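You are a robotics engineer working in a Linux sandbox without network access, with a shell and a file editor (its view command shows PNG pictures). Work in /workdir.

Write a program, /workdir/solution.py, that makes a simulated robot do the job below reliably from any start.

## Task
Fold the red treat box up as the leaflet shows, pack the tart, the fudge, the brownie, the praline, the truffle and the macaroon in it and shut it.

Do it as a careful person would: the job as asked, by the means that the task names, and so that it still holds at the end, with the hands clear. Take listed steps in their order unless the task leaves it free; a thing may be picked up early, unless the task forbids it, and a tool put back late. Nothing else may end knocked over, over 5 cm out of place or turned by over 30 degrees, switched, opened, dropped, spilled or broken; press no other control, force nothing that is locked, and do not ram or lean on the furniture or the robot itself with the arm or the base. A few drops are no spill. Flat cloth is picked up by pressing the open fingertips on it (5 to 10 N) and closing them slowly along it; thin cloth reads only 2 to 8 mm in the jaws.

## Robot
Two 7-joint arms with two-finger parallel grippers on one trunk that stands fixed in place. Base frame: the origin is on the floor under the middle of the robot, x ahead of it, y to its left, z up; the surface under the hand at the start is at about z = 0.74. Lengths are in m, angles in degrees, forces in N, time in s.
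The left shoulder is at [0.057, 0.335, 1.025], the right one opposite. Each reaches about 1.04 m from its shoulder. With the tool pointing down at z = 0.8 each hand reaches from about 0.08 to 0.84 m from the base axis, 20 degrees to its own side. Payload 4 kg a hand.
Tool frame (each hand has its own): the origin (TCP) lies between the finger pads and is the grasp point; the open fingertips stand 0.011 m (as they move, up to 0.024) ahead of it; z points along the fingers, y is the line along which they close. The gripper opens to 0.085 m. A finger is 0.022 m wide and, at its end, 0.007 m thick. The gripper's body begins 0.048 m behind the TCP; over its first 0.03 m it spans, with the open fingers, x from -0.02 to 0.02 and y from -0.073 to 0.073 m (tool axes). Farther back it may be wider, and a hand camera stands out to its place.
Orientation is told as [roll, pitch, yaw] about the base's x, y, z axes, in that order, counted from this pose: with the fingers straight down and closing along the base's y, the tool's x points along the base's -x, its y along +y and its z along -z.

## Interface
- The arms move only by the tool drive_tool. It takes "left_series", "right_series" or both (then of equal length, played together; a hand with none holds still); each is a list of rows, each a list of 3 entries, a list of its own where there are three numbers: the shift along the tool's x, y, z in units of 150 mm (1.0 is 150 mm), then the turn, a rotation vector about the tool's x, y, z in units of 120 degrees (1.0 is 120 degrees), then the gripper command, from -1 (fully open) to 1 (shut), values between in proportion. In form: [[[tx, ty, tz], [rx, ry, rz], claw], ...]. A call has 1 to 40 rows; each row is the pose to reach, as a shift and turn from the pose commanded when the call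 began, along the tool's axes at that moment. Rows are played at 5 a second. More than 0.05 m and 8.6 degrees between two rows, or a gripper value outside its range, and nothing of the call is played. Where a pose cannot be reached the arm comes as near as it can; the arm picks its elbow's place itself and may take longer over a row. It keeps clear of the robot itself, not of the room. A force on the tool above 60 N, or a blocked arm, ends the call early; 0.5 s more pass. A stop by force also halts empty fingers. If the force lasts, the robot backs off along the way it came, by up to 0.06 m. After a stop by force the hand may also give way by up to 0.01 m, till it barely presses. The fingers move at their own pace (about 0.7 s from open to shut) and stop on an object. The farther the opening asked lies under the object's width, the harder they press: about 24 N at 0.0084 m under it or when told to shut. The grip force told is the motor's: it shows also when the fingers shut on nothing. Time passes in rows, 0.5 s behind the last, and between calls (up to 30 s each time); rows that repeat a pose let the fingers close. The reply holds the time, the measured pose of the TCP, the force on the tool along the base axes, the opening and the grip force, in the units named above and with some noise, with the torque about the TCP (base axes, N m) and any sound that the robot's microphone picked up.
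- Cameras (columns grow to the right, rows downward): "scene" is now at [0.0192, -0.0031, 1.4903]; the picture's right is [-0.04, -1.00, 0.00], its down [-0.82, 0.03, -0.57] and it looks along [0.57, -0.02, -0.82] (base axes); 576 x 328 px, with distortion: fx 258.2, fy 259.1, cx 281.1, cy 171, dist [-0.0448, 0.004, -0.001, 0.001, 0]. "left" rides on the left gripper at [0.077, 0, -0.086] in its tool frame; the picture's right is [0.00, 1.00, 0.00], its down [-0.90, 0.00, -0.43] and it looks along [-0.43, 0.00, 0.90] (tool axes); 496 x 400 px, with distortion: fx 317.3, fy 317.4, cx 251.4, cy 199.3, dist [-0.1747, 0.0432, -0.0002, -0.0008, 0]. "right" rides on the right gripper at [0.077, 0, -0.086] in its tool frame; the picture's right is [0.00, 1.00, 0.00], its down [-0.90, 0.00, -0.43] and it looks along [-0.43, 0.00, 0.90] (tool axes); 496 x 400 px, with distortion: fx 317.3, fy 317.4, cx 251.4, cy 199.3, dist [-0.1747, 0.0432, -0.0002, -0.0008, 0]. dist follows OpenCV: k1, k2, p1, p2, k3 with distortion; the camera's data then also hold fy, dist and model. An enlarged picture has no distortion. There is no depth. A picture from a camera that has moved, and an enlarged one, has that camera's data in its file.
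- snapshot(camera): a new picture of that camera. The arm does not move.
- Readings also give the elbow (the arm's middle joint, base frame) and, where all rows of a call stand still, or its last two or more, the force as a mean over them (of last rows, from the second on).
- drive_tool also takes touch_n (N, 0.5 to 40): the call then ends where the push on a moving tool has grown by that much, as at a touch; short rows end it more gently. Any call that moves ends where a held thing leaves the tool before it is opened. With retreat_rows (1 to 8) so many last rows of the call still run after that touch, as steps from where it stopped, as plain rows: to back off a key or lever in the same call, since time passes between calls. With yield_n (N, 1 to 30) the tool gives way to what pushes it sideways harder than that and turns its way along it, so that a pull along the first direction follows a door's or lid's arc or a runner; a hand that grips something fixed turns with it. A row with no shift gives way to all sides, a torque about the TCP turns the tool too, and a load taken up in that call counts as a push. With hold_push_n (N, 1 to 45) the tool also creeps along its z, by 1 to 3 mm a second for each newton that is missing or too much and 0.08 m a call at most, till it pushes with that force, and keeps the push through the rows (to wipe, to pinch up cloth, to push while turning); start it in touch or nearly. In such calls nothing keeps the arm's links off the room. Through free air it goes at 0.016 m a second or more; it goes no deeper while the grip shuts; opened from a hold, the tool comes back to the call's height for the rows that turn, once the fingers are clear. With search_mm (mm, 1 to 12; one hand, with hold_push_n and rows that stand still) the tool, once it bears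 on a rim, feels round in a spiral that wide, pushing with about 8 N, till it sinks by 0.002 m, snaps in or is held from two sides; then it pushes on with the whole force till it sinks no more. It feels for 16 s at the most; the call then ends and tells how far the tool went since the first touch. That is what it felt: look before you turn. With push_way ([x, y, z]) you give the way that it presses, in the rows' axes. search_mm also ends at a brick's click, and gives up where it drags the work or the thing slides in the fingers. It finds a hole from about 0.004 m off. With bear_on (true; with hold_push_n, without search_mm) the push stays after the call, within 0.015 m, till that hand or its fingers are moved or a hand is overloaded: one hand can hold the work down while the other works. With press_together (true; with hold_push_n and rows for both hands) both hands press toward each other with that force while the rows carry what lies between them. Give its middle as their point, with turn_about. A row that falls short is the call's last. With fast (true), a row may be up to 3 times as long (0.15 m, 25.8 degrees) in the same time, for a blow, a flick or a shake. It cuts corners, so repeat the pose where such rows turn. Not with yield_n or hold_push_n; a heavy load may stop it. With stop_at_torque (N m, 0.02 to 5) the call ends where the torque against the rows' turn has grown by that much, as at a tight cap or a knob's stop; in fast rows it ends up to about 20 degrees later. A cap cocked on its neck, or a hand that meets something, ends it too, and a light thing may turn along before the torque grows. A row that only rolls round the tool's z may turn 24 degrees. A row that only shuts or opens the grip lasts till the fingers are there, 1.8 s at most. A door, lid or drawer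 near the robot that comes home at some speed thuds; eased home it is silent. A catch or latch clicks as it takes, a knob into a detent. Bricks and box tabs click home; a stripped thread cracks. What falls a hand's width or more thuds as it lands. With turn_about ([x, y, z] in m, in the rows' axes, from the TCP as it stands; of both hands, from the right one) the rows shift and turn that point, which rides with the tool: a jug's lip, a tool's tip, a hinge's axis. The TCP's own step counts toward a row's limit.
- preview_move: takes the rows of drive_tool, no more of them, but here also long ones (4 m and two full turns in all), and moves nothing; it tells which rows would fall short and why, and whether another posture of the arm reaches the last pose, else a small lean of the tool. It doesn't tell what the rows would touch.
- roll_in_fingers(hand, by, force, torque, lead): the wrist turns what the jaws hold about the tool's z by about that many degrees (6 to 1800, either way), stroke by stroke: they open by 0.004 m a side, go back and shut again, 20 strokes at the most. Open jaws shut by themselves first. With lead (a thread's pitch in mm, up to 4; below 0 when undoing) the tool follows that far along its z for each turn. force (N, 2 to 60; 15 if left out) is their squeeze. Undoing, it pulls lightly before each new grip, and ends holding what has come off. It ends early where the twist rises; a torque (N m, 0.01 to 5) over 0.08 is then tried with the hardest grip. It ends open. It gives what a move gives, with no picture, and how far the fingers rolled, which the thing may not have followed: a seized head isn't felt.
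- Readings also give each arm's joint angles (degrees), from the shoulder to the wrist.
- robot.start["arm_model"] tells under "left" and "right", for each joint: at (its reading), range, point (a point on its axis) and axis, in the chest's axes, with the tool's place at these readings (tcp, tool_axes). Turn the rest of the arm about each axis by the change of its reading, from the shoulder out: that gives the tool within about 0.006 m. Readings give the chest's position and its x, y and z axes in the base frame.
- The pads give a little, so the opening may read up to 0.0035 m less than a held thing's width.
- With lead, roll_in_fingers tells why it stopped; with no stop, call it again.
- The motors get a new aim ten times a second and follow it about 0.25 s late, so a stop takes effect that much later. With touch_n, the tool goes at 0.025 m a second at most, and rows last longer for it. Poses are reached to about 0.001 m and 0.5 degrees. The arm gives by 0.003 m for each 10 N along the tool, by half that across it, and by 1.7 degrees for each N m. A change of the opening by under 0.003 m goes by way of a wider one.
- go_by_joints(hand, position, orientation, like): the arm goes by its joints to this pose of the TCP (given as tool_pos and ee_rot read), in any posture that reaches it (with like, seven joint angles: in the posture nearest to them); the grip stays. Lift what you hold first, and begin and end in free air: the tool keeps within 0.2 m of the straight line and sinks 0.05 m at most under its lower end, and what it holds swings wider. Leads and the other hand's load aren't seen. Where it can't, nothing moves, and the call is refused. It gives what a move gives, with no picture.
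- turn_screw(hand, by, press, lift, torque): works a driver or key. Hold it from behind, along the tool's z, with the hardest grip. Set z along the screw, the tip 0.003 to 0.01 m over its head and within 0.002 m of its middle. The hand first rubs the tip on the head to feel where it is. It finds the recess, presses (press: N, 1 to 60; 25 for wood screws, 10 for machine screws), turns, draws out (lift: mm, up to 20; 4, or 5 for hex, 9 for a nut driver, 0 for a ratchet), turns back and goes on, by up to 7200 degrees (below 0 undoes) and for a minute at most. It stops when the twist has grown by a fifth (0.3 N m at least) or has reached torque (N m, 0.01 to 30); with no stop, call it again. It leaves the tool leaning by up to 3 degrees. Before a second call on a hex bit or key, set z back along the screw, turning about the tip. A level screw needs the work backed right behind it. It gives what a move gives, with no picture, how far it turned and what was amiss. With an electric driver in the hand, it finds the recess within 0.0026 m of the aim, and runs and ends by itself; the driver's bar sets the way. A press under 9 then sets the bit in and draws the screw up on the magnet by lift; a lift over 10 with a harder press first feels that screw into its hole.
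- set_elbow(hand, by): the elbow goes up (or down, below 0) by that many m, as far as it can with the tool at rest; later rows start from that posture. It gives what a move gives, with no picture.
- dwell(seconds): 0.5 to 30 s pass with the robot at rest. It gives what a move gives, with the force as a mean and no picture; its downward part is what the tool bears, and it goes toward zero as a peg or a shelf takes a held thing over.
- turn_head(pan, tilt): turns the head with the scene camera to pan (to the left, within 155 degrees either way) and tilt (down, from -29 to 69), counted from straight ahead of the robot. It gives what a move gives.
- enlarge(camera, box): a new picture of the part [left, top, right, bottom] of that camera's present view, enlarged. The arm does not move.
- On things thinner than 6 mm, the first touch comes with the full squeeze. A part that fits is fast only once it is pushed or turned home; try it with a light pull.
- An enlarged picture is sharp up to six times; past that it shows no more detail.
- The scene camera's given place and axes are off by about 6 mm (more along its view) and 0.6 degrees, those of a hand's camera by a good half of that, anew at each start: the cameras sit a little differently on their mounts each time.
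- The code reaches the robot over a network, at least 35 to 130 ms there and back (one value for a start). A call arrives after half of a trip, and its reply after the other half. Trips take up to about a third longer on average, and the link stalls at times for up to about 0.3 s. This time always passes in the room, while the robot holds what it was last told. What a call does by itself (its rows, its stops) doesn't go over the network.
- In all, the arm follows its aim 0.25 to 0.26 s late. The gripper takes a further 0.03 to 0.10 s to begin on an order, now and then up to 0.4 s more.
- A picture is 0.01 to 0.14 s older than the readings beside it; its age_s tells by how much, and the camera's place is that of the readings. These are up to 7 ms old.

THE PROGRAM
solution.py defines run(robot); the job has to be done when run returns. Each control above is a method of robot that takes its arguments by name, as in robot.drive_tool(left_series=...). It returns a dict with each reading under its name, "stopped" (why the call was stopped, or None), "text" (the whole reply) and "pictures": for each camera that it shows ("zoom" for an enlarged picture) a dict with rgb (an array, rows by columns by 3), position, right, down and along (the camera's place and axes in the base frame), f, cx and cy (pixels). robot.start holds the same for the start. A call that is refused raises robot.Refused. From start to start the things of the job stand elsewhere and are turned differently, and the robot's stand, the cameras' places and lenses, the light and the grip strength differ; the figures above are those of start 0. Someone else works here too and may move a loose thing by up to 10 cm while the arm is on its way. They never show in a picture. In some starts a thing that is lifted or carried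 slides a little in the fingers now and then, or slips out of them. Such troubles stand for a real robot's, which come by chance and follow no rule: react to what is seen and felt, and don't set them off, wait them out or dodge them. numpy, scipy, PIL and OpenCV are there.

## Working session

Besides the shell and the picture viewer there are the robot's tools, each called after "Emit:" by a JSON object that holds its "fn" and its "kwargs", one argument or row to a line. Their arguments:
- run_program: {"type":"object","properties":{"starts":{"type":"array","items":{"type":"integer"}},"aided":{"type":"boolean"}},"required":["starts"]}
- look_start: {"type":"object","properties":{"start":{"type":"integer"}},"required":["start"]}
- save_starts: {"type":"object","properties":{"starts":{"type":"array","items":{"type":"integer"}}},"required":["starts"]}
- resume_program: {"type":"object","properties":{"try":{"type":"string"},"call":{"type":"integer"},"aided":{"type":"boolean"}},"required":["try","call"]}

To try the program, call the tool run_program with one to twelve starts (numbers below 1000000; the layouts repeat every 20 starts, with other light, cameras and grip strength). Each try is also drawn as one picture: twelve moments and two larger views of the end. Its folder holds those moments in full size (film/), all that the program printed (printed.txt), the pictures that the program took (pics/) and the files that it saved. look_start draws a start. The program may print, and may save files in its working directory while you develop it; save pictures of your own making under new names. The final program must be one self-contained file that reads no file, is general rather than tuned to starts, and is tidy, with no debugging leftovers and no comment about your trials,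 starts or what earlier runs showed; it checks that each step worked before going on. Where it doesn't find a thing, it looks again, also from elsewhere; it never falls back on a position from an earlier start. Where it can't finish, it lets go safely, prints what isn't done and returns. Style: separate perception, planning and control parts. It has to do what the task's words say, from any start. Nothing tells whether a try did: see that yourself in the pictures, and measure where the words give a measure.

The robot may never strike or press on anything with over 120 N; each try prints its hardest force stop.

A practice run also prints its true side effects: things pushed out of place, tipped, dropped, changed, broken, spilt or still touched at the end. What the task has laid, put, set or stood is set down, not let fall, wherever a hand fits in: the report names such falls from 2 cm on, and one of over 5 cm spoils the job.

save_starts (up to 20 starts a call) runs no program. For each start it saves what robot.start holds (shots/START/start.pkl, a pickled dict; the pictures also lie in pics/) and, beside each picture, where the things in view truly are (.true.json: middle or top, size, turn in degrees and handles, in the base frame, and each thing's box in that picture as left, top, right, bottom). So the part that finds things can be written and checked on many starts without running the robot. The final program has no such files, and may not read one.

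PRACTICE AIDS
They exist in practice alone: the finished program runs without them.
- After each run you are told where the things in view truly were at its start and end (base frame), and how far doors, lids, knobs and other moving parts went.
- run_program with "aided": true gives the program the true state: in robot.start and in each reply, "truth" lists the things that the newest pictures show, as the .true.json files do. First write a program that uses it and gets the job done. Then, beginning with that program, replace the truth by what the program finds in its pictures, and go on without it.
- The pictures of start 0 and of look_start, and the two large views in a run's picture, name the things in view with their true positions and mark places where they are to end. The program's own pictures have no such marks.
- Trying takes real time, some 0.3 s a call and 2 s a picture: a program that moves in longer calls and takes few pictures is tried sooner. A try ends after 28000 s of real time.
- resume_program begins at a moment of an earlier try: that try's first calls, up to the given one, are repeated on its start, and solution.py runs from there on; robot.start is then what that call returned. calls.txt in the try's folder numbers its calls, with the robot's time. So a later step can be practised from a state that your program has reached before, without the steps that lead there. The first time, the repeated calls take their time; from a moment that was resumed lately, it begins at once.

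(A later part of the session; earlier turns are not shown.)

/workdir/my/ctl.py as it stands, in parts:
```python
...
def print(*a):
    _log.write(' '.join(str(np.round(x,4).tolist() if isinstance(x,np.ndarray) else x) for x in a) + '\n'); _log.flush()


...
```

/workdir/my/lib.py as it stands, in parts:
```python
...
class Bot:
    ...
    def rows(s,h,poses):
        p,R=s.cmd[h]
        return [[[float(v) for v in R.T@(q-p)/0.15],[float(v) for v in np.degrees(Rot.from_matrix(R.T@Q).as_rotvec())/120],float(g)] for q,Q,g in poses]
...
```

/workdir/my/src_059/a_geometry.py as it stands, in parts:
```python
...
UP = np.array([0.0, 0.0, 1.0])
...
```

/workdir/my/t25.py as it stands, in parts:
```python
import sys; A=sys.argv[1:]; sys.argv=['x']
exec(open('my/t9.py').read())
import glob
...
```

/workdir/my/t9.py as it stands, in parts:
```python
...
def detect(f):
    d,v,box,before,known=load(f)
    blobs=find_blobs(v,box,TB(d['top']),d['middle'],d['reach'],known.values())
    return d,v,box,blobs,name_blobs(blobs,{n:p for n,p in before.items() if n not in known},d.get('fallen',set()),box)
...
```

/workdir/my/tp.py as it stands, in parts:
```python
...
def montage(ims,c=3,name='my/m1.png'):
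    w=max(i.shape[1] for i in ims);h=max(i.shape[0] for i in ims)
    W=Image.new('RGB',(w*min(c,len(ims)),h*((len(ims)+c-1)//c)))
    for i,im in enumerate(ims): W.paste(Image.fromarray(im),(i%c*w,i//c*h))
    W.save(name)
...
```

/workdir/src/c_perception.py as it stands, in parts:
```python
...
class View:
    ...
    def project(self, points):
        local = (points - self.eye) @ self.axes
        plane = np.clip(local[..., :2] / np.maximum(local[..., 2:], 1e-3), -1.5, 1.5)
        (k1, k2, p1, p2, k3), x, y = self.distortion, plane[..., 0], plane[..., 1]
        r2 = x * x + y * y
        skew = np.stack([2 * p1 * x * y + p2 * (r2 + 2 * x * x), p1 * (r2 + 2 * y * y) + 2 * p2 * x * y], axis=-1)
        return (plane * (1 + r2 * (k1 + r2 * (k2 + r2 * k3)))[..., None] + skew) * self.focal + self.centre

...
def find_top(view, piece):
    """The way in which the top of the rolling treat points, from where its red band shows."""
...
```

```bash
cd /workdir; sed -n '/^TR28 /,/^TR35 /p' runs/060_start8/log.txt | cut -c1-210 | sed 's/ R(.*box([-0-9,]*)//' | head -32;  sed -n '/^TR11 /,/^TR13 /p' runs/060_start12/log.txt | cut -c1-210| sed 's/ R(.*box([-0-9,]*)//' ; cat > /tmp/t28.py <<'E'
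import sys; sys.argv=['x']
exec(open('my/t9.py').read())
ims=[];rows=[]
for r in ('060_start0','060_start1','060_start8','060_start9','060_start7','060_start4','060_start12','060_start3'):
  import glob
  for f in sorted(glob.glob(f'runs/{r}/tr*.pkl'),key=lambda f:int(f.split('/tr')[1][:-4])):
    d,v,box,blobs,got=detect(f); T=d['truth']['truffle']
    if v.camera=='scene' or 'truffle' not in got or not d['fallen']: continue
    p=got['truffle']; a=find_top(v,p); est=np.degrees(np.arccos(a[2])); rows.append((T.get('tilt',0),est))
    if abs(est-T.get('tilt',0))>28:
        m=p.origin+UP*.014; c=v.project(m); S=3; x0,y0=(c-45).astype(int); print(f,T.get('tilt',0),round(est))
        if min(x0,y0)<0: continue
        im=cv2.resize(v.picture['rgb'][y0:y0+90,x0:x0+90],None,fx=S,fy=S,interpolation=cv2.INTER_CUBIC)
        q=lambda w:tuple(int(t) for t in (v.project(w)-(x0,y0)+.5)*S)
        cv2.line(im,q(m),q(m+a*.02),(0,255,255),1); cv2.circle(im,q(m),2,(255,255,0),-1); cv2.putText(im,'%d/%.0f'%(T.get('tilt',0),est),(4,16),0,.5,(255,255,255)); ims.append(im)
print(len(rows)); montage(ims[:10],5)
E
python3 /tmp/t28.py
```

```text
TR28 #127 left truffle=True err fudg(0,-1,1) truf^(1,1) true(20,267,15) tilt 71 cpu 0.1
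NOTE pick truffle left cost 8 span 32 pitch 45>-30 top (-75,-63,23) yaw 40 gap 38 at (535,94) slot (20,268,58)
  pick #128 t231 L(20,267,80)F(-0,-0,0)w46.0g0
  touch #129 t234 L(21,273,8)F(1,-1,-0)w45.6g0
  pick #130 t235 L(20,270,92)F(-1,-0,-0)w45.6g0
  travel #131 t238 L(22,266,90)F(-0,-1,0)w84.6g0
SV29 #132 moved(0,-0,0.0) err(-1,-1,-0.2)  ag 0.97/246 pics 1 cpu 0.2
TR30 #133 left truffle=True err fudg(0,-1,1) truf^(1,0) true(20,267,15) tilt 71 cpu 0.1
NOTE pick truffle left cost 8 span 32 pitch 45>-30 top (-75,-63,23) yaw 40 gap 39 at (535,93) slot (21,267,58)
  pick #134 t244 L(20,266,81)F(-0,-0,0)w45.7g0
  touch #135 t247 L(19,269,15)F(0,0,-1)w45.7g0
  pick #136 t248 L(19,267,87)F(1,0,0)w45.7g0
  travel #137 t252 L(23,269,89)F(-0,-0,0)w85.3g0
SV31 #138 moved(-0,-0,-0.0) err(-1,-1,-0.2)  ag 0.97/249 pics 1 cpu 0.2
TR32 #139 left truffle=True err fudg(0,-1,1) truf^(1,-0) true(20,267,15) tilt 71 cpu 0.1
NOTE pick truffle left cost 8 span 32 pitch 45>-30 top (-75,-63,23) yaw 40 gap 39 at (535,93) slot (21,267,58)
  pick #140 t257 L(21,268,82)F(0,-0,-0)w46.0g0
  touch #141 t260 L(22,268,9)F(0,0,-1)w46.0g0
  pick #142 t262 L(20,267,11)F(-0,0,-0)w39.9g0
  pick #143 t263 L(20,267,12)F(0,0,-0)w37.9g0
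  pick #144 t264 L(20,266,10)F(1,-0,1)w36.4g0
  pick #145 t266 L(21,267,11)F(-1,1,-0)w33.6g0
  pick #146 t267 L(20,266,12)F(-0,0,-0)w32.7g1
  carry_in #147 t270 L(21,267,46)F(1,0,-1)w32.7g2
SV33 #148 moved(-0,-0,-0.0) err(-1,-1,-0.2)  ag 0.97/250 pics 1 cpu 0.2
  touch #149 t272 L(21,264,11)F(-0,0,-0)w32.7g1 stopped in row 1 (left hand): the force on the tool changed by as much as was asked; the commanded pose now lies on the 
  put #150 t274 L(21,265,12)F(-0,1,0)w38.5g0
  travel #151 t278 L(21,266,89)F(-1,-0,-0)w84.9g0
SV34 #152 moved(0,0,-0.0) err(-1,-1,-0.2)  ag 0.97/244 pics 1 cpu 0.2
TR35 #153 left truffle=True err fudg(0,-1,1) truf(0,-1) true(23,266,13) tilt 0 cpu 0.1
TR11 #70 left truffle=True err fudg(-0,-1,2) brow(-1,-2,-1) truf^(-0,0) true(138,333,16) tilt 71 cpu 0.1
NOTE pick truffle left cost 12 span 32 pitch 15>-30 top (-96,-0,28) yaw 0 gap 18 at (658,164) slot (138,243,60)
  pick #71 t125 L(139,332,76)F(1,0,-1)w46.3g0
  touch #72 t129 L(136,328,4)F(-0,1,-0)w46.3g0
  pick #73 t130 L(135,332,91)F(0,-1,-1)w46.3g0
  travel #74 t132 L(138,333,89)F(0,0,-1)w85.3g0
SV12 #75 moved(-0,0,0.0) err(0,0,0.3)  ag 1.00/245 pics 1 cpu 0.2
TR13 #76 left truffle=True err fudg(0,-1,2) brow(-0,-2,-1) truf^(-0,-0) true(138,333,16) tilt 71 cpu 0.1
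runs/060_start1/tr06.pkl 180 48
runs/060_start8/tr17.pkl 151 67
runs/060_start8/tr22.pkl 151 74
runs/060_start8/tr42.pkl 180 38
runs/060_start8/tr44.pkl 150 52
runs/060_start8/tr47.pkl 150 63
runs/060_start8/tr67.pkl 180 48
runs/060_start9/tr12.pkl 71 22
runs/060_start12/tr30.pkl 150 63
runs/060_start12/tr32.pkl 150 64
runs/060_start3/tr16.pkl 0 30
161
```

View /workdir/my/m1.png

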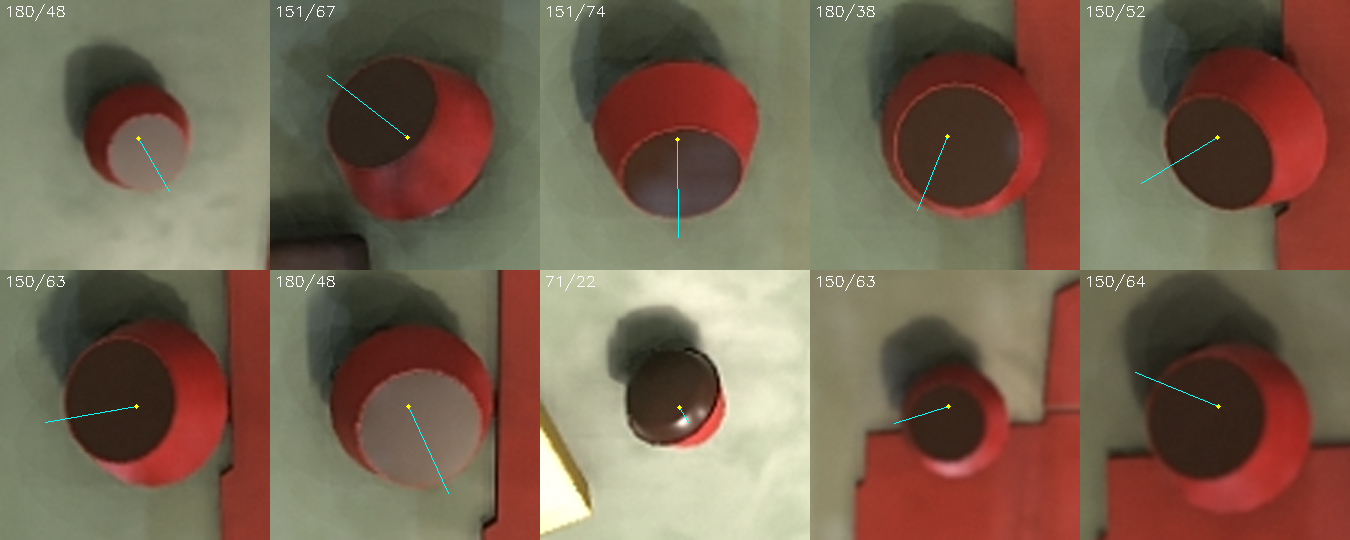

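```bash
cd /workdir; ls; ls src my; wc -l src/*; cat src/mk.sh; cat my/all.sh
```

```text
__pycache__
my
pics
runs
shots
solution.py
src
start0
my:
all.sh
blank.png
c1.py
cal.pkl
chk.py
ctl.py
e1.py
e2.py
e3.py
e4.py
e5.py
extra.py
extra_drop.py
fk.py
geo.py
lib.py
m1.png
m2.png
mk.sh
o1.py
p.sh
q.sh
r.sh
r1.py
r2.py
r3.py
r4.py
r5.py
r6.py
r7.py
reg_new.pkl
reg_old.pkl
src_047
src_050
src_055
src_058
src_059
steps.py
t1.py
t10.py
t11.py
t12.py
t13.py
t14.py
t15.py
t16.py
t17.py
t18.py
t19.py
t2.py
t20.py
t21.py
t22.py
t23.py
t24.py
t25.py
t3.py
t4.py
t5.py
t6.py
t7.py
t8.py
t9.py
tp.py
tp2.py
tp3.py
v.py

src:
a_geometry.py
b_model.py
c_perception.py
d_planning.py
dev.py
e_control.py
f_job.py
mk.sh
   125 src/a_geometry.py
   178 src/b_model.py
   445 src/c_perception.py
   310 src/d_planning.py
   104 src/dev.py
   154 src/e_control.py
   678 src/f_job.py
    14 src/mk.sh
  2008 total
#!/bin/bash
# usage: mk.sh "python list of steps" [step run_dir[@call]...]
cd /workdir
cat src/a_*.py src/b_*.py src/c_*.py src/d_*.py src/e_*.py src/f_*.py src/dev.py > solution.py
[ -f my/extra.py ] && cat my/extra.py >> solution.py
steps=$1; step=$2; shift; shift; S=""
for a in "$@"; do
  d=${a%@*}; st=$step; [[ $d == *:* ]] && st=${d#*:} && d=${d%:*}
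  R=$(grep "'step': '$st'" runs/$d/states.txt | head -1); n=$(echo $R | grep -o "'n': [0-9]*" | cut -c6-)
  if [[ $a == *@* ]]; then n=${a#*@}; R="dict($R, n=$n, aim={})"; fi
  t=$(awk -v n=$n '$1==n{print $2}' runs/$d/calls.txt); echo "resume $d call $n t $t"; S="$S ($t, $R),"
done
printf "\n\ndef run(robot):\n    S = [%s]\n    dev_run(robot, $steps, min(S, key=lambda s: abs(s[0] - robot.start['time']))[1] if S else None)\n" "$S" >> solution.py
python3 -m py_compile solution.py
ALL="['find_blank','slide_blank','fold_sides','fold_ears','fold_front','fold_wings','raise_back','pack','shut_lid']"
```

```bash
cd /workdir; cat src/a_geometry.py src/b_model.py
```

```text
"""Fold a roll-end treat box, pack six treats in it and shut it.

Parts: geometry and the model of the box; perception; planning; control; the job's steps.
Box axes: origin under the middle of the floor, y towards the front wall, z up.
"""
from contextlib import suppress

import cv2
import numpy as np
from scipy.optimize import least_squares
from scipy.spatial.transform import Rotation

# ======================================================================================
# Geometry
# ======================================================================================

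UP = np.array([0.0, 0.0, 1.0])
TOOL_DOWN = np.diag([-1.0, 1.0, -1.0])
SHOULDER = {"left": np.array([0.057, 0.335, 1.025]), "right": np.array([0.057, -0.335, 1.025])}
ROUGH_TABLE_HEIGHT = 0.74
MAX_OPENING = 0.085
HALF_FINGER = 0.011
WRIST_TO_TCP = 0.3095
WRIST_RANGE = (0.255, 0.705)  # from the shoulder
GIVE = 0.0006  # m that an arm gives for each N
SPRAWL = 0.4  # share of that by which a hand that presses down strays away from its shoulder


class Failure(Exception):
    """A step did not work."""


class Blocked(Failure):
    """An arm could not follow its aim."""


def vec(*v):
    return np.array(v, float)


def norm(v):
    return float(np.linalg.norm(v))


def unit(v):
    return np.asarray(v, float) / norm(v)


def cosd(a):
    return np.cos(np.radians(a))


def sind(a):
    return np.sin(np.radians(a))


def wrap(degrees, period=360):
    return (degrees + period / 2) % period - period / 2


def turn(axis, degrees):
    return cv2.Rodrigues(unit(axis) * np.radians(degrees))[0]


def tip_reach(opening):
    """How far the fingertips stand ahead of the TCP."""
    return float(np.interp(opening, [0, 0.02, 0.04, 0.06, 0.075, 0.085],
                           [0.024, 0.0236, 0.0222, 0.0188, 0.0148, 0.011]))


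class Pose:
    """A hand's pose, told by the point midway between its fingertips."""

    def __init__(self, tip, axes, opening=0.0):
        self.tip, self.axes, self.opening = np.asarray(tip, float), axes, opening

    @property
    def tcp(self):
        return self.tip - self.axes[:, 2] * tip_reach(self.opening)

    @property
    def wrist(self):
        return self.tcp - self.axes[:, 2] * WRIST_TO_TCP

    def behind(self, distance, x=0.0, y=0.0):
        """A point of the hand, so far up from its fingertips."""
        return self.tip + self.axes @ vec(x, y, -distance)

    def moved(self, shift):
        return Pose(self.tip + shift, self.axes, self.opening)

    def at_height(self, z):
        return self.moved(UP * (z - self.tip[2]))

    def opened(self, opening):
        return Pose(self.tip, self.axes, opening)


class Frame:
    """A place and heading on the table."""

    def __init__(self, origin, yaw):
        self.origin, self.yaw, self.axes = np.asarray(origin, float), float(yaw), turn(UP, yaw)

    def point(self, p):
        return self.origin + self.way(p)

    def way(self, d):
        return np.asarray(d, float) @ self.axes.T

    def local(self, p):
        return (np.asarray(p, float) - self.origin) @ self.axes

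    def tool(self, yaw, lean=(0, 0)):
        """Tool axes: fingers down, turned by yaw, the wrist leaning so many degrees towards x and y."""
        tilt = cv2.Rodrigues(np.radians([-lean[1], lean[0], 0.0]))[0]
        return self.axes @ tilt @ turn(UP, yaw) @ TOOL_DOWN

    def pose(self, p, yaw=180, lean=(0, 0), opening=0.0):
        return Pose(self.point(p), self.tool(yaw, lean), opening)

    def towards(self, other, share):
        return Frame(self.origin + (other.origin - self.origin) * share,
                     self.yaw + wrap(other.yaw - self.yaw) * share)

# --------------------------------------------------------------------------------------
# The box: stiff panels, told by their corners on the flat blank, that turn about folds
# --------------------------------------------------------------------------------------

CARD = 0.003
HALF_WIDTH, HALF_DEPTH = 0.0915, 0.0965
WALL = 0.0553
EAR_FOLD = 0.0932
LID_FOLD, FLAP_FOLD, WING_FOLD = -0.1518, -0.335, 0.087
SIDES = {-1: "near", 1: "far"}
ENDS = {-1: "back", 1: "front"}


class Panel:
    """A convex piece of card whose first two corners span the fold that joins it to its parent."""

    def __init__(self, parent, corners):
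        self.parent = parent
        self.corners = np.array([[x, y, CARD / 2] for x, y in corners])
        self.runs = np.roll(self.corners, -1, axis=0) - self.corners
        outward = np.array([unit(np.cross(run, UP)) for run in self.runs])
        outward *= np.sign(outward[0] @ (self.corners[0] - self.corners.mean(axis=0)))
        self.out = -outward[0]
        self.length = float(np.max((self.corners - self.corners[0]) @ self.out))
        self.normals = np.vstack([outward, UP, -UP])
        self.offsets = np.append(np.sum(outward * self.corners, axis=1), [CARD, 0.0])
        self.is_cut = np.append(np.arange(len(corners)) > 0, [False, False])
        rim = [(corner + run * t + UP * face, unit(run))
               for corner, run in zip(self.corners, self.runs) if norm(run) > 0.012
               for t in np.linspace(0, 1, int(norm(run) / 0.007) + 2)[1:-1] for face in (-CARD / 2, CARD / 2)]
        self.rim, self.rim_way = map(np.array, zip(*rim))


def symmetric(half):
    """Corners of a panel that lies across the blank's long axis, from those on one side."""
    return [(-half[0][0], half[0][1])] + half + [(-x, y) for x, y in half[:0:-1]]


def cut_blank():
    top = HALF_DEPTH + WALL
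    panels = {
        "floor": Panel(None, symmetric([(HALF_WIDTH, -HALF_DEPTH), (HALF_WIDTH, HALF_DEPTH)])),
        "front wall": Panel("floor", symmetric([(HALF_WIDTH, HALF_DEPTH), (HALF_WIDTH, top)])),
        "wall top": Panel("front wall", symmetric([(0.088, top), (0.088, 0.1583)])),
        "inner wall": Panel("wall top", symmetric([(0.088, 0.1583), (0.086, 0.2097)])),
        "back wall": Panel("floor", symmetric([(HALF_WIDTH, -HALF_DEPTH), (HALF_WIDTH, LID_FOLD)])),
        "lid": Panel("back wall", symmetric([(WING_FOLD, LID_FOLD), (WING_FOLD, FLAP_FOLD)])),
        "flap": Panel("lid", symmetric([(0.082, FLAP_FOLD), (0.070, -0.3815)]))}
    side = [(HALF_WIDTH, -EAR_FOLD), (HALF_WIDTH, EAR_FOLD), (0.146, EAR_FOLD), (0.146, -EAR_FOLD)]
    ear = [(0.094, EAR_FOLD), (0.144, EAR_FOLD), (0.144, 0.134), (0.134, 0.1525), (0.094, 0.1525)]
    tab = [(0.033, 0.2097), (0.067, 0.2097), (0.067, 0.2127), (0.033, 0.2127)]
    wing = [(WING_FOLD, -0.328), (WING_FOLD, -0.156), (0.102, -0.164), (0.121, -0.182), (0.1335, -0.209), (0.1335, -0.31)]
    for sx, name in SIDES.items():
        panels[name + " side"] = Panel("floor", [(sx * x, y) for x, y in side])
        panels[name + " tab"] = Panel("inner wall", [(sx * x, y) for x, y in tab])
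        panels[name + " wing"] = Panel("lid", [(sx * x, y) for x, y in wing])
        for sy, end in ENDS.items():
            panels["%s %s ear" % (name, end)] = Panel(name + " side", [(sx * x, sy * y) for x, y in ear])
    for panel in panels.values():
        if panel.parent and panel.length > CARD * 2:
            parent = panels[panel.parent]
            parent.is_cut &= parent.normals @ panel.out < 0.99
    return panels


PANELS = cut_blank()


def with_offspring(names, apart=()):
    """The named panels and all that they carry, but for those that are set apart and their offspring."""
    family = list(names)
    for name, panel in PANELS.items():
        if panel.parent in family and name not in (*family, *apart):
            family.append(name)
    return family


class Box:
    """Where the box is and how far each panel is folded."""

    def __init__(self, frame, angles=None):
        self.frame, self.angles = frame, angles or dict.fromkeys(PANELS, 0.0)
        self.places = {"floor": (frame.axes, frame.origin)}
        for name, panel in PANELS.items():
            if panel.parent:
                axes, origin = self.places[panel.parent]
                fold, pivot = turn(vec(panel.out[1], -panel.out[0], 0), self.angles[name]), panel.corners[0]
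                self.places[name] = (axes @ fold, origin + axes @ (pivot - fold @ pivot))

    def folded(self, angles):
        return Box(self.frame, {**self.angles, **angles})

    def point(self, name, p):
        """Where points of a panel, told as on the flat blank, are now."""
        axes, origin = self.places[name]
        return origin + np.asarray(p, float) @ axes.T

    def cast(self, eye, rays):
        """For rays from one point: the panel that each meets first ("" for none), and whether on a red face."""
        depth, met, red = np.full(len(rays), np.inf), np.full(len(rays), "", object), np.zeros(len(rays), bool)
        for name, panel in PANELS.items():
            axes, origin = self.places[name]
            normals = panel.normals @ axes.T
            slope = rays @ normals.T + 1e-12
            at = (panel.offsets - normals @ (eye - origin)) / slope
            enters = np.where(slope < 0, at, -np.inf)
            entry = enters.max(axis=1)
            hit = (entry > 0) & (entry < depth) & (entry < np.where(slope > 0, at, np.inf).min(axis=1))
            depth[hit], met[hit], red[hit] = entry[hit], name, ~panel.is_cut[enters[hit].argmax(axis=1)]
        return met, red

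    def encloses(self, point):
        return np.abs(self.frame.local(point)[:2]).max() < HALF_WIDTH


# --------------------------------------------------------------------------------------
# The treats
# --------------------------------------------------------------------------------------


class Treat:
    """A kind of treat, lying one way up.

    size: length, width, height; slot: its place in the box; profile, of a round one: shares of its height, each with
    the share of its width there; grip: the opening that holds it gently; tint: its colour beside the table's.
    """

    def __init__(self, size, slot, profile=None, grip=None, tint=None):
        self.size, self.slot, self.profile, self.grip, self.tint = vec(*size), vec(*slot[:2], CARD), profile, grip, tint
        self.width, self.height = size[1:]
        self.is_round, self.is_upright = profile is not None, tint is not None
        around = np.arange(0, 360, 22.5) if self.is_round else np.arange(45, 360, 90)
        ring = np.stack([cosd(around), sind(around), 0 * around], axis=1)
        self.outline = (ring if self.is_round else np.sign(ring)) * self.size / 2
        self.shape = np.vstack([self.outline * wide + UP * self.height * high for high, wide in profile or ((0, 1), (1, 1))])

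    def tumbled(self):
        """The treat as a fall may leave it, upside down or on edge; neither its colour nor its grip is known then."""
        if self.is_round:
            return [Treat(self.size, self.slot, [(1 - high, wide) for high, wide in self.profile])]
        return [Treat(self.size, self.slot), Treat(self.size[[0, 2, 1]], self.slot)]

    def grips(self, span):
        """The openings to try, one after another, on the treat where it is so wide."""
        if self.is_upright and span < self.width + 0.004:
            return self.grip - np.arange(3) * 0.0015
        return np.arange(span + 0.008, self.size.min() - 0.007, -0.002)


class Piece(Frame):
    """A treat where it lies: the origin is under its middle, x runs along its length; top is where its top points."""

    def __init__(self, treat, origin, yaw):
        super().__init__(origin, yaw)
        self.treat, self.corners, self.top = treat, self.point(treat.shape), UP

    def carried(self, before, after):
        """The piece once what it lies on has gone from one frame to another."""
        return Piece(self.treat, after.point(before.local(self.origin)), self.yaw + after.yaw - before.yaw)

    def distance(self, points):
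        x, y, z = np.moveaxis(np.abs(self.local(points)), -1, 0)
        half = self.treat.size / 2
        level = np.hypot(x, y) - half[0] if self.treat.is_round else np.maximum(x - half[0], y - half[1])
        return np.maximum(level, z - self.treat.height)


TREATS = {
    "tart": Treat((0.048, 0.047, 0.018), (-0.053, 0.024), ((0, 0.75), (0.9, 1)), 0.0425, (-0.55, 0.5, 0.25)),
    "fudge": Treat((0.048, 0.034, 0.018), (-0.053, -0.035), None, 0.0305, (0.33, 0.17, 0.1)),
    "brownie": Treat((0.042, 0.042, 0.018), (0.0, 0.027), None, 0.038, (-0.7, 0.32, -0.01)),
    "praline": Treat((0.048, 0.047, 0.017), (0.053, 0.024), ((0, 0.85), (0.5, 1), (0.85, 0.85)), 0.0435, (-0.05, 0.385, 0.255)),
    "truffle": Treat((0.033, 0.032, 0.026), (0.053, -0.035), ((0, 0.7), (0.55, 1), (0.8, 0.75), (1, 0.2)), 0.029, (-0.75, 0.38, 0.03)),
    "macaroon": Treat((0.041, 0.040, 0.025), (0.0, -0.034), ((0, 0.8), (0.25, 1), (0.7, 1), (1, 0.55)), 0.037, (0.2, 0.26, 0.15))}
ROLLER = "truffle"  # nearly a ball, with a band of red paper round it
ROLLER_BAND = (-0.73, 0.08)  # along its axis, as shares of its radius
```

```bash
cd /workdir; cat src/c_perception.py
```

```text
# ======================================================================================
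# Perception
# ======================================================================================

CAMERA_SPREAD = {"scene": (0.007, 0.7), "left": (0.004, 0.4), "right": (0.004, 0.4)}  # m, degrees
PROBE = 1.6  # pixels to either side of an edge at which its two colours are read
WORST_MISFIT = 3.4


def sample(image, pixels, outside=0.0):
    flat = np.asarray(pixels, np.float32).reshape(-1, pixels.shape[-2], 2)
    values = cv2.remap(image, flat[..., 0], flat[..., 1], cv2.INTER_LINEAR, borderValue=outside)
    return values.reshape(pixels.shape[:-1] + image.shape[2:])


class View:
    """A picture, its camera, and the balls that stand for the arms in it."""

    def __init__(self, camera, picture, arms, error):
        self.camera, self.picture, self.arms = camera, picture, arms
        self.rgb = cv2.GaussianBlur(picture["rgb"].astype(np.float32), (0, 0), 0.6)
        red, green = self.rgb[..., 0], self.rgb[..., 1]
        self.redness, self.red_light = (red - green) / (red + green + 12), red - 1.1 * green
        self.size = vec(*self.rgb.shape[1::-1])
        self.focal = vec(picture["f"], picture.get("fy", picture["f"]))
        self.centre = vec(picture["cx"], picture["cy"])
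        self.distortion = np.asarray(picture.get("dist", np.zeros(5)), float)
        self.mount(error)

    def mount(self, error):
        """Correct the camera's told place by a shift and a turn in its own axes."""
        told = np.array([self.picture[key] for key in ("right", "down", "along")]).T
        self.eye = np.array(self.picture["position"]) + told @ error[:3]
        self.axes = told @ cv2.Rodrigues(np.radians(error[3:]))[0]

    def project(self, points):
        local = (points - self.eye) @ self.axes
        plane = np.clip(local[..., :2] / np.maximum(local[..., 2:], 1e-3), -1.5, 1.5)
        (k1, k2, p1, p2, k3), x, y = self.distortion, plane[..., 0], plane[..., 1]
        r2 = x * x + y * y
        skew = np.stack([2 * p1 * x * y + p2 * (r2 + 2 * x * x), p1 * (r2 + 2 * y * y) + 2 * p2 * x * y], axis=-1)
        return (plane * (1 + r2 * (k1 + r2 * (k2 + r2 * k3)))[..., None] + skew) * self.focal + self.centre

    def shows(self, points, margin=4):
        """Which points lie in the picture and are not hidden by an arm."""
        pixels = self.project(points)
        shown = np.all((pixels > margin) & (pixels < self.size - 1 - margin), axis=-1)
        rays = points - self.eye
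        depth = np.linalg.norm(rays, axis=-1)
        for *middle, radius in self.arms:
            to_ball = np.array(middle) - self.eye
            if norm(to_ball) > radius * 1.1:
                along = rays @ to_ball / depth
                shown &= (to_ball @ to_ball - along ** 2 > radius ** 2) | (along < 0) | (along > depth + radius)
        return shown


class Edges:
    """The points on the rims of some panels at which a view should show red beside another colour."""

    def __init__(self, view, box, names):
        self.view = view
        owner = np.concatenate([[name] * len(PANELS[name].rim) for name in names])
        flat = np.vstack([PANELS[name].rim for name in names])
        points = np.vstack([box.point(name, PANELS[name].rim) for name in names])
        ways = np.vstack([PANELS[name].rim_way @ box.places[name][0].T for name in names])
        rays = points - view.eye
        across = np.cross(rays, ways)
        slant = np.linalg.norm(across, axis=1) / np.linalg.norm(rays, axis=1)
        across *= (PROBE / view.focal[0] / np.maximum(slant, 1e-6))[:, None]
        (met_a, red_a), (met_b, red_b) = (box.cast(view.eye, rays + side * across) for side in (-0.05, 0.05))
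        across *= np.where(red_a, 1, -1)[:, None]
        keep = (red_a != red_b) & ((met_a == owner) | (met_b == owner)) & (slant > 0.3) & view.shows(points)
        keep[keep] = box.cast(view.eye, (rays - 2.2 * across)[keep])[1] & ~box.cast(view.eye, (rays + 1.3 * across)[keep])[1]
        self.owner, self.flat, self.pixels = owner[keep], flat[keep], view.project(points[keep])
        run = view.project(points[keep] + ways[keep] * 0.001) - self.pixels
        normal = run[:, ::-1] * vec(1, -1) / np.linalg.norm(run, axis=1)[:, None]
        outward = view.project(points[keep] + across[keep]) - self.pixels
        self.normal = normal * np.sign(np.sum(normal * outward, axis=1))[:, None]
        self.pixel_size = np.linalg.norm(rays[keep], axis=1) / view.focal[0]

    def __len__(self):
        return len(self.pixels)

    def _profile(self, image, offsets):
        return sample(image, self.pixels[:, None] + self.normal[:, None] * offsets[:, None])

    def _contrast(self, offsets):
        inside, outside = (self._profile(self.view.redness, offsets + side) for side in (-PROBE, PROBE))
        return np.clip((inside - 0.22) / 0.1, 0, 1) * np.clip((inside - outside - 0.04) / 0.14, 0, 1)

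    def agreement(self, play=0.0):
        """For each point, from 0 to 1, how well the picture shows such an edge there, or at least within play (pixels)."""
        if not len(self):
            return np.zeros(0)
        contrast = self._contrast(vec(0, -play, play))
        return np.maximum(contrast[:, 0], 0.7 * contrast.max(axis=1))

    def find(self, reach):
        """Keep the points that have an edge within reach (m), and note how far off it lies."""
        if not len(self):
            return self
        span = np.maximum(reach / self.pixel_size, 2.0)
        offsets = np.arange(-np.ceil(span.max()) - 1, np.ceil(span.max()) + 1.1, 0.5)
        drop = self._profile(self.view.red_light, offsets - 0.75) - self._profile(self.view.red_light, offsets + 0.75)
        before, here, after = drop[:, :-2], drop[:, 1:-1], drop[:, 2:]
        offsets = offsets[1:-1]
        peak = (here >= before) & (here > after) & (here > 6) & (self._contrast(offsets) > 0.5)
        places = offsets + 0.25 * (after - before) / np.maximum(2 * here - before - after, 1e-6)
        places = np.where(peak & (np.abs(offsets) <= span[:, None]), places, np.inf)
        nearest = places[np.arange(len(self)), np.abs(places).argmin(axis=1)]
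        keep = np.isfinite(nearest)
        self.pixels = self.pixels[keep] + self.normal[keep] * nearest[keep, None]
        self.owner, self.flat, self.normal = self.owner[keep], self.flat[keep], self.normal[keep]
        self.pixel_size = self.pixel_size[keep]
        self.groups = {name: self.owner == name for name in np.unique(self.owner)}
        return self

    def misses(self, box):
        """How many pixels each found edge lies off the model."""
        points = np.zeros((len(self), 3))
        for name, chosen in self.groups.items():
            points[chosen] = box.point(name, self.flat[chosen])
        return np.sum((self.pixels - self.view.project(points)) * self.normal, axis=1)


def fit_box(views, box, names, folds=(), errors=None, reaches=(0.008, 0.004, 0.002)):
    """Move the model until the rims of the named panels lie on the edges in the pictures.

    The given folds may turn. With errors (by camera) the cameras' mounts are corrected in it as well.
    """
    cameras = sorted({view.camera for view in views}) if errors is not None else []
    start, values = box, np.zeros(3 + len(folds) + 6 * len(cameras))
    spread = np.concatenate([[0.01, 0.01, 4.0], [4.0] * len(folds)] + [np.repeat(CAMERA_SPREAD[c], 3) for c in cameras])

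    def model(v):
        v = v * spread
        for camera, error in zip(cameras, v[3 + len(folds):].reshape(-1, 6)):
            errors[camera] = error
        for view in views if cameras else []:
            view.mount(errors[view.camera])
        frame = Frame(start.frame.origin + vec(v[0], v[1], 0), start.frame.yaw + v[2])
        return Box(frame, {**start.angles, **{name: start.angles[name] + d for name, d in zip(folds, v[3:])}})

    def residuals(v):
        trial = model(v)
        misses = np.concatenate([edges.misses(trial) for edges in found]) / softness
        return np.append(np.sign(misses) * np.sqrt(np.log1p(misses ** 2)) * softness * 0.6, v)

    for reach in reaches:
        box, softness = model(values), reach / 0.002
        found = [edges for edges in (Edges(view, box, names).find(reach) for view in views) if len(edges)]
        if found:
            values = least_squares(residuals, values, method="lm", diff_step=None, max_nfev=12 * len(values)).x
    return model(values)


def agreement(views, box, names, play=0.0):
    return np.concatenate([Edges(view, box, names).agreement(play) for view in views])


def search_fold(views, box, family, low, high):
    """The box with the first of these panels at the angle for which the pictures best show their rims."""
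    step = min(1.5, np.degrees(0.0025 / PANELS[family[0]].length))
    trials = [box.folded({family[0]: angle}) for angle in np.arange(low, high + 0.1, step)]
    return max(trials, key=lambda trial: np.sum(agreement(views, trial, family, play=2.5) - 0.35))


class Plan:
    """A view redrawn as seen from straight above, true for what lies at one height."""

    def __init__(self, view, low, high, height, pixel):
        self.low, self.pixel, self.height = vec(*low), pixel, height
        x, y = np.meshgrid(*(np.arange(a, b, pixel) for a, b in zip(low, high)), indexing="ij")
        self.points = points = np.stack([x, y, np.full_like(x, height)], axis=-1)
        pixels = view.project(points)
        self.rgb, self.redness = sample(view.rgb, pixels), sample(view.redness, pixels)
        self.shown = view.shows(points, margin=1)
        self.eye = view.eye

    def cells(self, points):
        """Columns and rows of points given in the base frame."""
        return ((np.asarray(points)[..., :2] - self.low) / self.pixel)[..., ::-1]

    def place(self, cell):
        return np.append(self.low + np.asarray(cell)[::-1] * self.pixel, self.height)

    def at_height(self, points, height):
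        """Where the lines of sight through these points pass a height."""
        rays = points - self.eye
        return self.eye + rays * ((height - self.eye[2]) / np.minimum(rays[..., 2:], -0.02))

    def covered(self, *solids):
        """What convex solids, each told by its corners, cover."""
        mask = np.zeros(self.shown.shape, np.uint8)
        for corners in solids:
            cells = np.round(self.cells(self.at_height(corners, self.height)) * 16).astype(np.int32)
            cv2.fillConvexPoly(mask, cv2.convexHull(cells), 1, shift=4)
        return mask

    def silhouette(self, box):
        return self.covered(*(box.point(name, panel.corners) for name, panel in PANELS.items()))


def grown(mask, cells):
    return cv2.dilate(mask.astype(np.uint8), cv2.getStructuringElement(cv2.MORPH_ELLIPSE, (2 * cells + 1,) * 2)) > 0


def find_box(view, box, reach, swing):
    """Look for the box's red shape within reach (m) and swing (degrees) of where it was."""
    origin, size = box.frame.origin, 0.45
    plan = Plan(view, origin[:2] - reach - size, origin[:2] + reach + size, origin[2], 0.005)
    picture = (np.clip((plan.redness - 0.26) / 0.08, -1, 1) * plan.shown).astype(np.float32)
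    rim, best = int(reach / plan.pixel), (-np.inf, box)
    for yaw in wrap(box.frame.yaw + np.arange(-swing, swing, 3.0)):
        shape = plan.silhouette(Box(Frame(origin, yaw), box.angles))[rim:-rim, rim:-rim]
        template = (2.0 * shape - grown(shape, 5)).astype(np.float32)
        _, score, _, cell = cv2.minMaxLoc(cv2.matchTemplate(picture, template, cv2.TM_CCORR))
        if score > best[0]:
            shift = (vec(*cell[::-1]) - rim) * plan.pixel
            best = (score, Box(Frame(origin + vec(*shift, 0), yaw), box.angles))
    return best[1]


class Table:
    """The table top as the scene camera shows it: where it ends, and what stands on it."""

    def __init__(self, view, box):
        self.plan = plan = Plan(view, (0.1, -0.95), (1.05, 0.65), box.frame.origin[2], 0.005)
        card = plan.silhouette(box)
        beside = -plan.redness[grown(card, 8) & ~grown(card, 2) & plan.shown]
        green = plan.shown & (-plan.redness > np.percentile(beside, 60) - 0.05)
        broad = cv2.morphologyEx((green | grown(card, 2)).astype(np.uint8), cv2.MORPH_OPEN, np.ones((9, 9)))
        labels = cv2.connectedComponents(broad)[1]
        whole = green & (labels == np.bincount(labels[card > 0]).argmax())
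        self.top = cv2.fillConvexPoly(np.zeros_like(card), cv2.convexHull(cv2.findNonZero(whole.astype(np.uint8))), 1) > 0
        self.free = self.top & (green | grown(card, 2))
        self.leaflet = grown(~grown(~(self.top & plan.shown & ~self.free), 7), 7)

    def _depth(self, mask, points):
        inside, outside = (cv2.distanceTransform(m.astype(np.uint8), cv2.DIST_L2, 5) for m in (mask, ~mask))
        depth = (inside - outside - np.where(mask, 0.5, -0.5)).astype(np.float32) * self.plan.pixel
        return sample(depth, self.plan.cells(points), outside=-0.2)

    def room(self, points):
        """How far points are from anything but the box, or from the table's edge; below 0 where they are not clear."""
        return self._depth(self.free, points)

    def support(self, points):
        """How far points lie inside the table's edge."""
        return self._depth(self.top, points)

    def off_leaflet(self, points):
        """How far points are in front of the leaflet, which leans back."""
        return np.minimum(self._depth(~self.leaflet, points), 0.2) + 0.45 * (points[..., 2] - self.plan.height)


def tint(rgb):
    """Lightness, red over green and green over blue, all as logarithms."""
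    red, green, blue = np.moveaxis(np.log(rgb + 6.0), -1, 0)
    return np.stack([(red + green + blue) / 3, red - green, green - blue], axis=-1)


def hull(points):
    """The outline round points of a plan in mm, its area and its middle."""
    outline = cv2.convexHull((points[:, :2] * 1000).astype(np.float32))
    moments = cv2.moments(outline)
    return outline, moments["m00"], vec(moments["m10"], moments["m01"], 0) / moments["m00"] / 1000


class Blob:
    """A patch in a plan that is neither table nor card, or one end of such a patch."""

    def __init__(self, plan, mask, colour, is_whole):
        self.plan, self.tint, self.is_whole = plan, colour, is_whole
        self.outline, self.area, middle = hull(plan.points[mask])
        self.middle = middle + UP * plan.height
        self.fullness = min(1.0, mask.sum() * (plan.pixel * 1000) ** 2 / self.area / 1.03)

    def as_treat(self, treat, box):
        """How badly the patch fits a treat, and the piece that it would be."""
        def seen_at(place):
            return hull(self.plan.at_height(place.point(treat.shape), self.plan.height))

        def overlap(place):
            outline, area, _ = seen_at(place)
            common = cv2.intersectConvexConvex(outline, self.outline)[0]
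            return common / (area + self.area - common)

        foot = vec(*self.middle[:2], box.frame.origin[2] + CARD * box.encloses(self.middle))
        foot += (self.middle - seen_at(Frame(foot, 0))[2]) * (1, 1, 0)
        place = max((Frame(foot, yaw) for yaw in ([0] if treat.is_round else range(0, 180, 3))), key=overlap)
        colour = norm((self.tint - treat.tint) / (0.3, 0.1, 0.15)) if treat.is_upright else 1.6 + max(0.15 - self.tint[1], 0) / 0.04
        return colour + 7 * (1 - overlap(place) * self.fullness) + 0.4 * (not self.is_whole), Piece(treat, place.origin, place.yaw)


def strangeness(plan, card, bare):
    """How far each cell's colour is from the table's and the card's, 1 being clearly apart; and the table's tint."""
    tints = tint(plan.rgb)
    ground = np.median(tints[bare], axis=0)
    around = cv2.medianBlur((np.where(bare, tints[..., 0], ground[0]) * 40).astype(np.uint8), 61) / 40
    from_table = np.maximum.reduce([(tints[..., 0] - np.maximum(around, ground[0])) / 0.26,
                                    (tints[..., 1] - ground[1]) / 0.13, (tints[..., 2] - ground[2]) / 0.26])
    reds = tints[plan.shown & card & (plan.redness > 0.3)]
    red = np.median(reds, axis=0) if len(reds) > 200 else ground + (0, 1.1, 0)
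    from_card = np.maximum((red[1] - tints[..., 1]) / 0.33, (tints[..., 2] - red[2]) / 0.55)
    return np.minimum(np.where(grown(~card, 4), from_table, 9), np.where(grown(card, 4), from_card, 9)), ground


def ends_of(plan, patch):
    """The two ends of a patch that is long enough for two treats, cut off at several lengths."""
    spots = plan.points[..., :2]
    along = spots @ np.linalg.eigh(np.cov(spots[patch].T))[1][:, 1]
    low, high = along[patch].min(), along[patch].max()
    return [patch & (depth < length) for depth in (along - low, high - along) for length in (0.034, 0.042, 0.049)
            if high - low > max(0.064, length + 0.018)]


def find_blobs(view, box, table, middle, reach, known):
    """Patches of a treat's size on the table or in the box, within reach (m) of a point, apart from known pieces."""
    plan = Plan(view, middle[:2] - reach, middle[:2] + reach, box.frame.origin[2] + 0.011, 0.0015)
    card, support = plan.silhouette(box) > 0, table.support(plan.points)
    seen = plan.shown & (support > 0)
    bare = seen & ~grown(card, 6) & (plan.redness < 0.06)
    if bare.sum() < 200:
        return []
    strange, ground = strangeness(plan, card, bare)
    seen &= plan.covered(*(piece.corners for piece in known)) == 0
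    blobs = []
    for level in (0.75, 1.0, 1.5):
        mask = (seen & (strange > level)).astype(np.uint8)
        for hole in cv2.findContours(mask, cv2.RETR_LIST, cv2.CHAIN_APPROX_SIMPLE)[0]:
            if cv2.contourArea(hole) * plan.pixel ** 2 < 0.002:
                cv2.drawContours(mask, [hole], 0, 1, cv2.FILLED)
        count, labels = cv2.connectedComponents(grown(~grown(mask == 0, 4), 4).astype(np.uint8))
        for patch in (labels == label for label in range(1, count)):
            whole = plan.shown[grown(patch, 2)].all() and patch[1:-1, 1:-1].sum() == patch.sum()
            alone = support[patch].mean() > 0.015 and np.median(strange[grown(patch, 6) & ~grown(patch, 2)]) < 0.7
            if whole and alone and patch.sum() * plan.pixel ** 2 < 0.008:
                parts = [patch] + ([] if card[grown(patch, 4)].any() else ends_of(plan, patch))
                blobs += [Blob(plan, grown(part, 1) & (mask > 0), tint(plan.rgb[~grown(~part, 2)].mean(axis=0)) - ground, part is patch)
                          for part in parts if 0.0003 < part.sum() * plan.pixel ** 2 < 0.004]
    return blobs


def surprise(last, piece):
    """What it adds to a piece's misfit that the treat was last seen elsewhere, or takes off that it was seen there."""
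    return 0.0 if last is None else (-1.5, 0.5, np.inf)[np.searchsorted([0.025, 0.13], norm(last.origin - piece.origin))]


def name_blobs(blobs, expected, fallen, box):
    """The treats that these patches can be; expected gives each as it was last seen, or None. Fallen ones may lie any way up."""
    fits, found = [], {}
    for name, last in expected.items():
        for treat in [TREATS[name]] + (TREATS[name].tumbled() if name in fallen else []):
            for misfit, piece in (blob.as_treat(treat, box) for blob in blobs):
                fits.append((misfit + surprise(last, piece), name, piece))
    for misfit, name, piece in sorted(fits, key=lambda fit: fit[0]):
        if misfit < WORST_MISFIT and name not in found and all(norm(piece.origin - taken.origin) > 0.025 for taken in found.values()):
            found[name] = piece
    return found


def find_top(view, piece):
    """The way in which the top of the rolling treat points, from where its red band shows."""
    up, around = np.linspace(1, -1, 600), np.arange(600) * 137.5
    ways = np.stack([np.sqrt(1 - up ** 2) * cosd(around), np.sqrt(1 - up ** 2) * sind(around), up], axis=1)
    middle = piece.origin + UP * 0.014
    facing = ways[ways @ unit(view.eye - middle) > 0.35]
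    red = sample(view.redness, view.project(middle + facing * piece.treat.size[0] / 2)) > 0.26
    in_band = np.digitize(ways @ facing.T, ROLLER_BAND) == 1
    return ways[np.sum(in_band == red, axis=1).argmax()]


def red_beyond(view, box):
    """The area (m2) of card that a view shows close round the model's outline, but outside it."""
    plan = Plan(view, box.frame.origin[:2] - 0.25, box.frame.origin[:2] + 0.25, box.frame.origin[2], 0.001)
    card = plan.silhouette(box)
    return np.sum(grown(card, 25) & ~grown(card, 4) & plan.shown & (plan.redness > 0.26)) * plan.pixel ** 2


class Eyes:
    """Takes pictures and keeps track of the box in them."""

    def __init__(self, robot, hands):
        self.robot, self.hands = robot, hands
        self.errors = {camera: np.zeros(6) for camera in CAMERA_SPREAD}
        self.wide = None

    def snap(self, camera):
        picture = self.robot.snapshot(camera=camera)["pictures"][camera]
        view = View(camera, picture, self.hands.balls(), self.errors[camera])
        self.wide = view if camera == "scene" else self.wide
        return view

    def zoom(self, points, margin=9):
        pixels = self.wide.project(points)
        low = np.clip(pixels.min(axis=0) - margin, 0, self.wide.size - 40)
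        high = np.clip(pixels.max(axis=0) + margin, low + 40, self.wide.size)
        picture = self.robot.enlarge(camera="scene", box=[int(v) for v in (*low, *high)])["pictures"]["zoom"]
        return View("scene", picture, self.hands.balls(), self.errors["scene"])

    def zoom_on(self, box):
        return self.zoom(np.vstack([box.point(name, panel.corners) for name, panel in PANELS.items()]))

    @staticmethod
    def _steady(views, box, names, reaches):
        """The box fitted by the named panels, and whether the pictures bear it out."""
        box = fit_box(views, box, names, [name for name in names if box.angles[name]], reaches=reaches)
        marks = agreement(views, box, names)
        return box, marks.sum() > 25 and marks.mean() > 0.6

    def locate(self, box, names, reach):
        """Search the table for the box."""
        box = find_box(self.snap("scene"), box, reach, 60)
        box, sure = self._steady([self.zoom_on(box)], box, names, (0.016, 0.008, 0.004, 0.002))
        if not sure:
            raise Failure("the box is not to be seen")
        return box

    def calibrate(self, views, box):
        """Find the cameras' true mounts from several views of the flat blank."""
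        errors = dict(self.errors)
        box = fit_box(views, box, list(PANELS), errors=errors, reaches=(0.02, 0.012, 0.008, 0.004, 0.002, 0.002))
        for view in views:
            edges = Edges(view, box, list(PANELS))
            expected = len(edges)
            if len(edges.find(0.002)) <= 0.6 * expected:
                raise Failure("the cameras do not agree on where the blank is")
        self.errors = errors
        self.wide.mount(errors["scene"])
        return box

    def survey(self, box, search, hands=()):
        """The box as it is now; search gives the range of angles of each panel that may have moved."""
        steady = [name for name in PANELS if name not in with_offspring(search)]
        views = [self.zoom_on(box)] + [self.snap(hand) for hand in hands]
        fitted, sure = self._steady(views, box, steady, (0.008, 0.004, 0.002))
        if not sure:
            fitted = self.locate(box, steady, 0.2)
            views[0] = self.zoom_on(fitted)
        for name, (low, high) in search.items():
            fitted = search_fold(views, fitted, with_offspring([name], search), low, high)
        folds = [name for name in PANELS if fitted.angles[name] or name in search]
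        return fit_box(views, fitted, list(PANELS), folds, reaches=(0.003, 0.003, 0.002))
```

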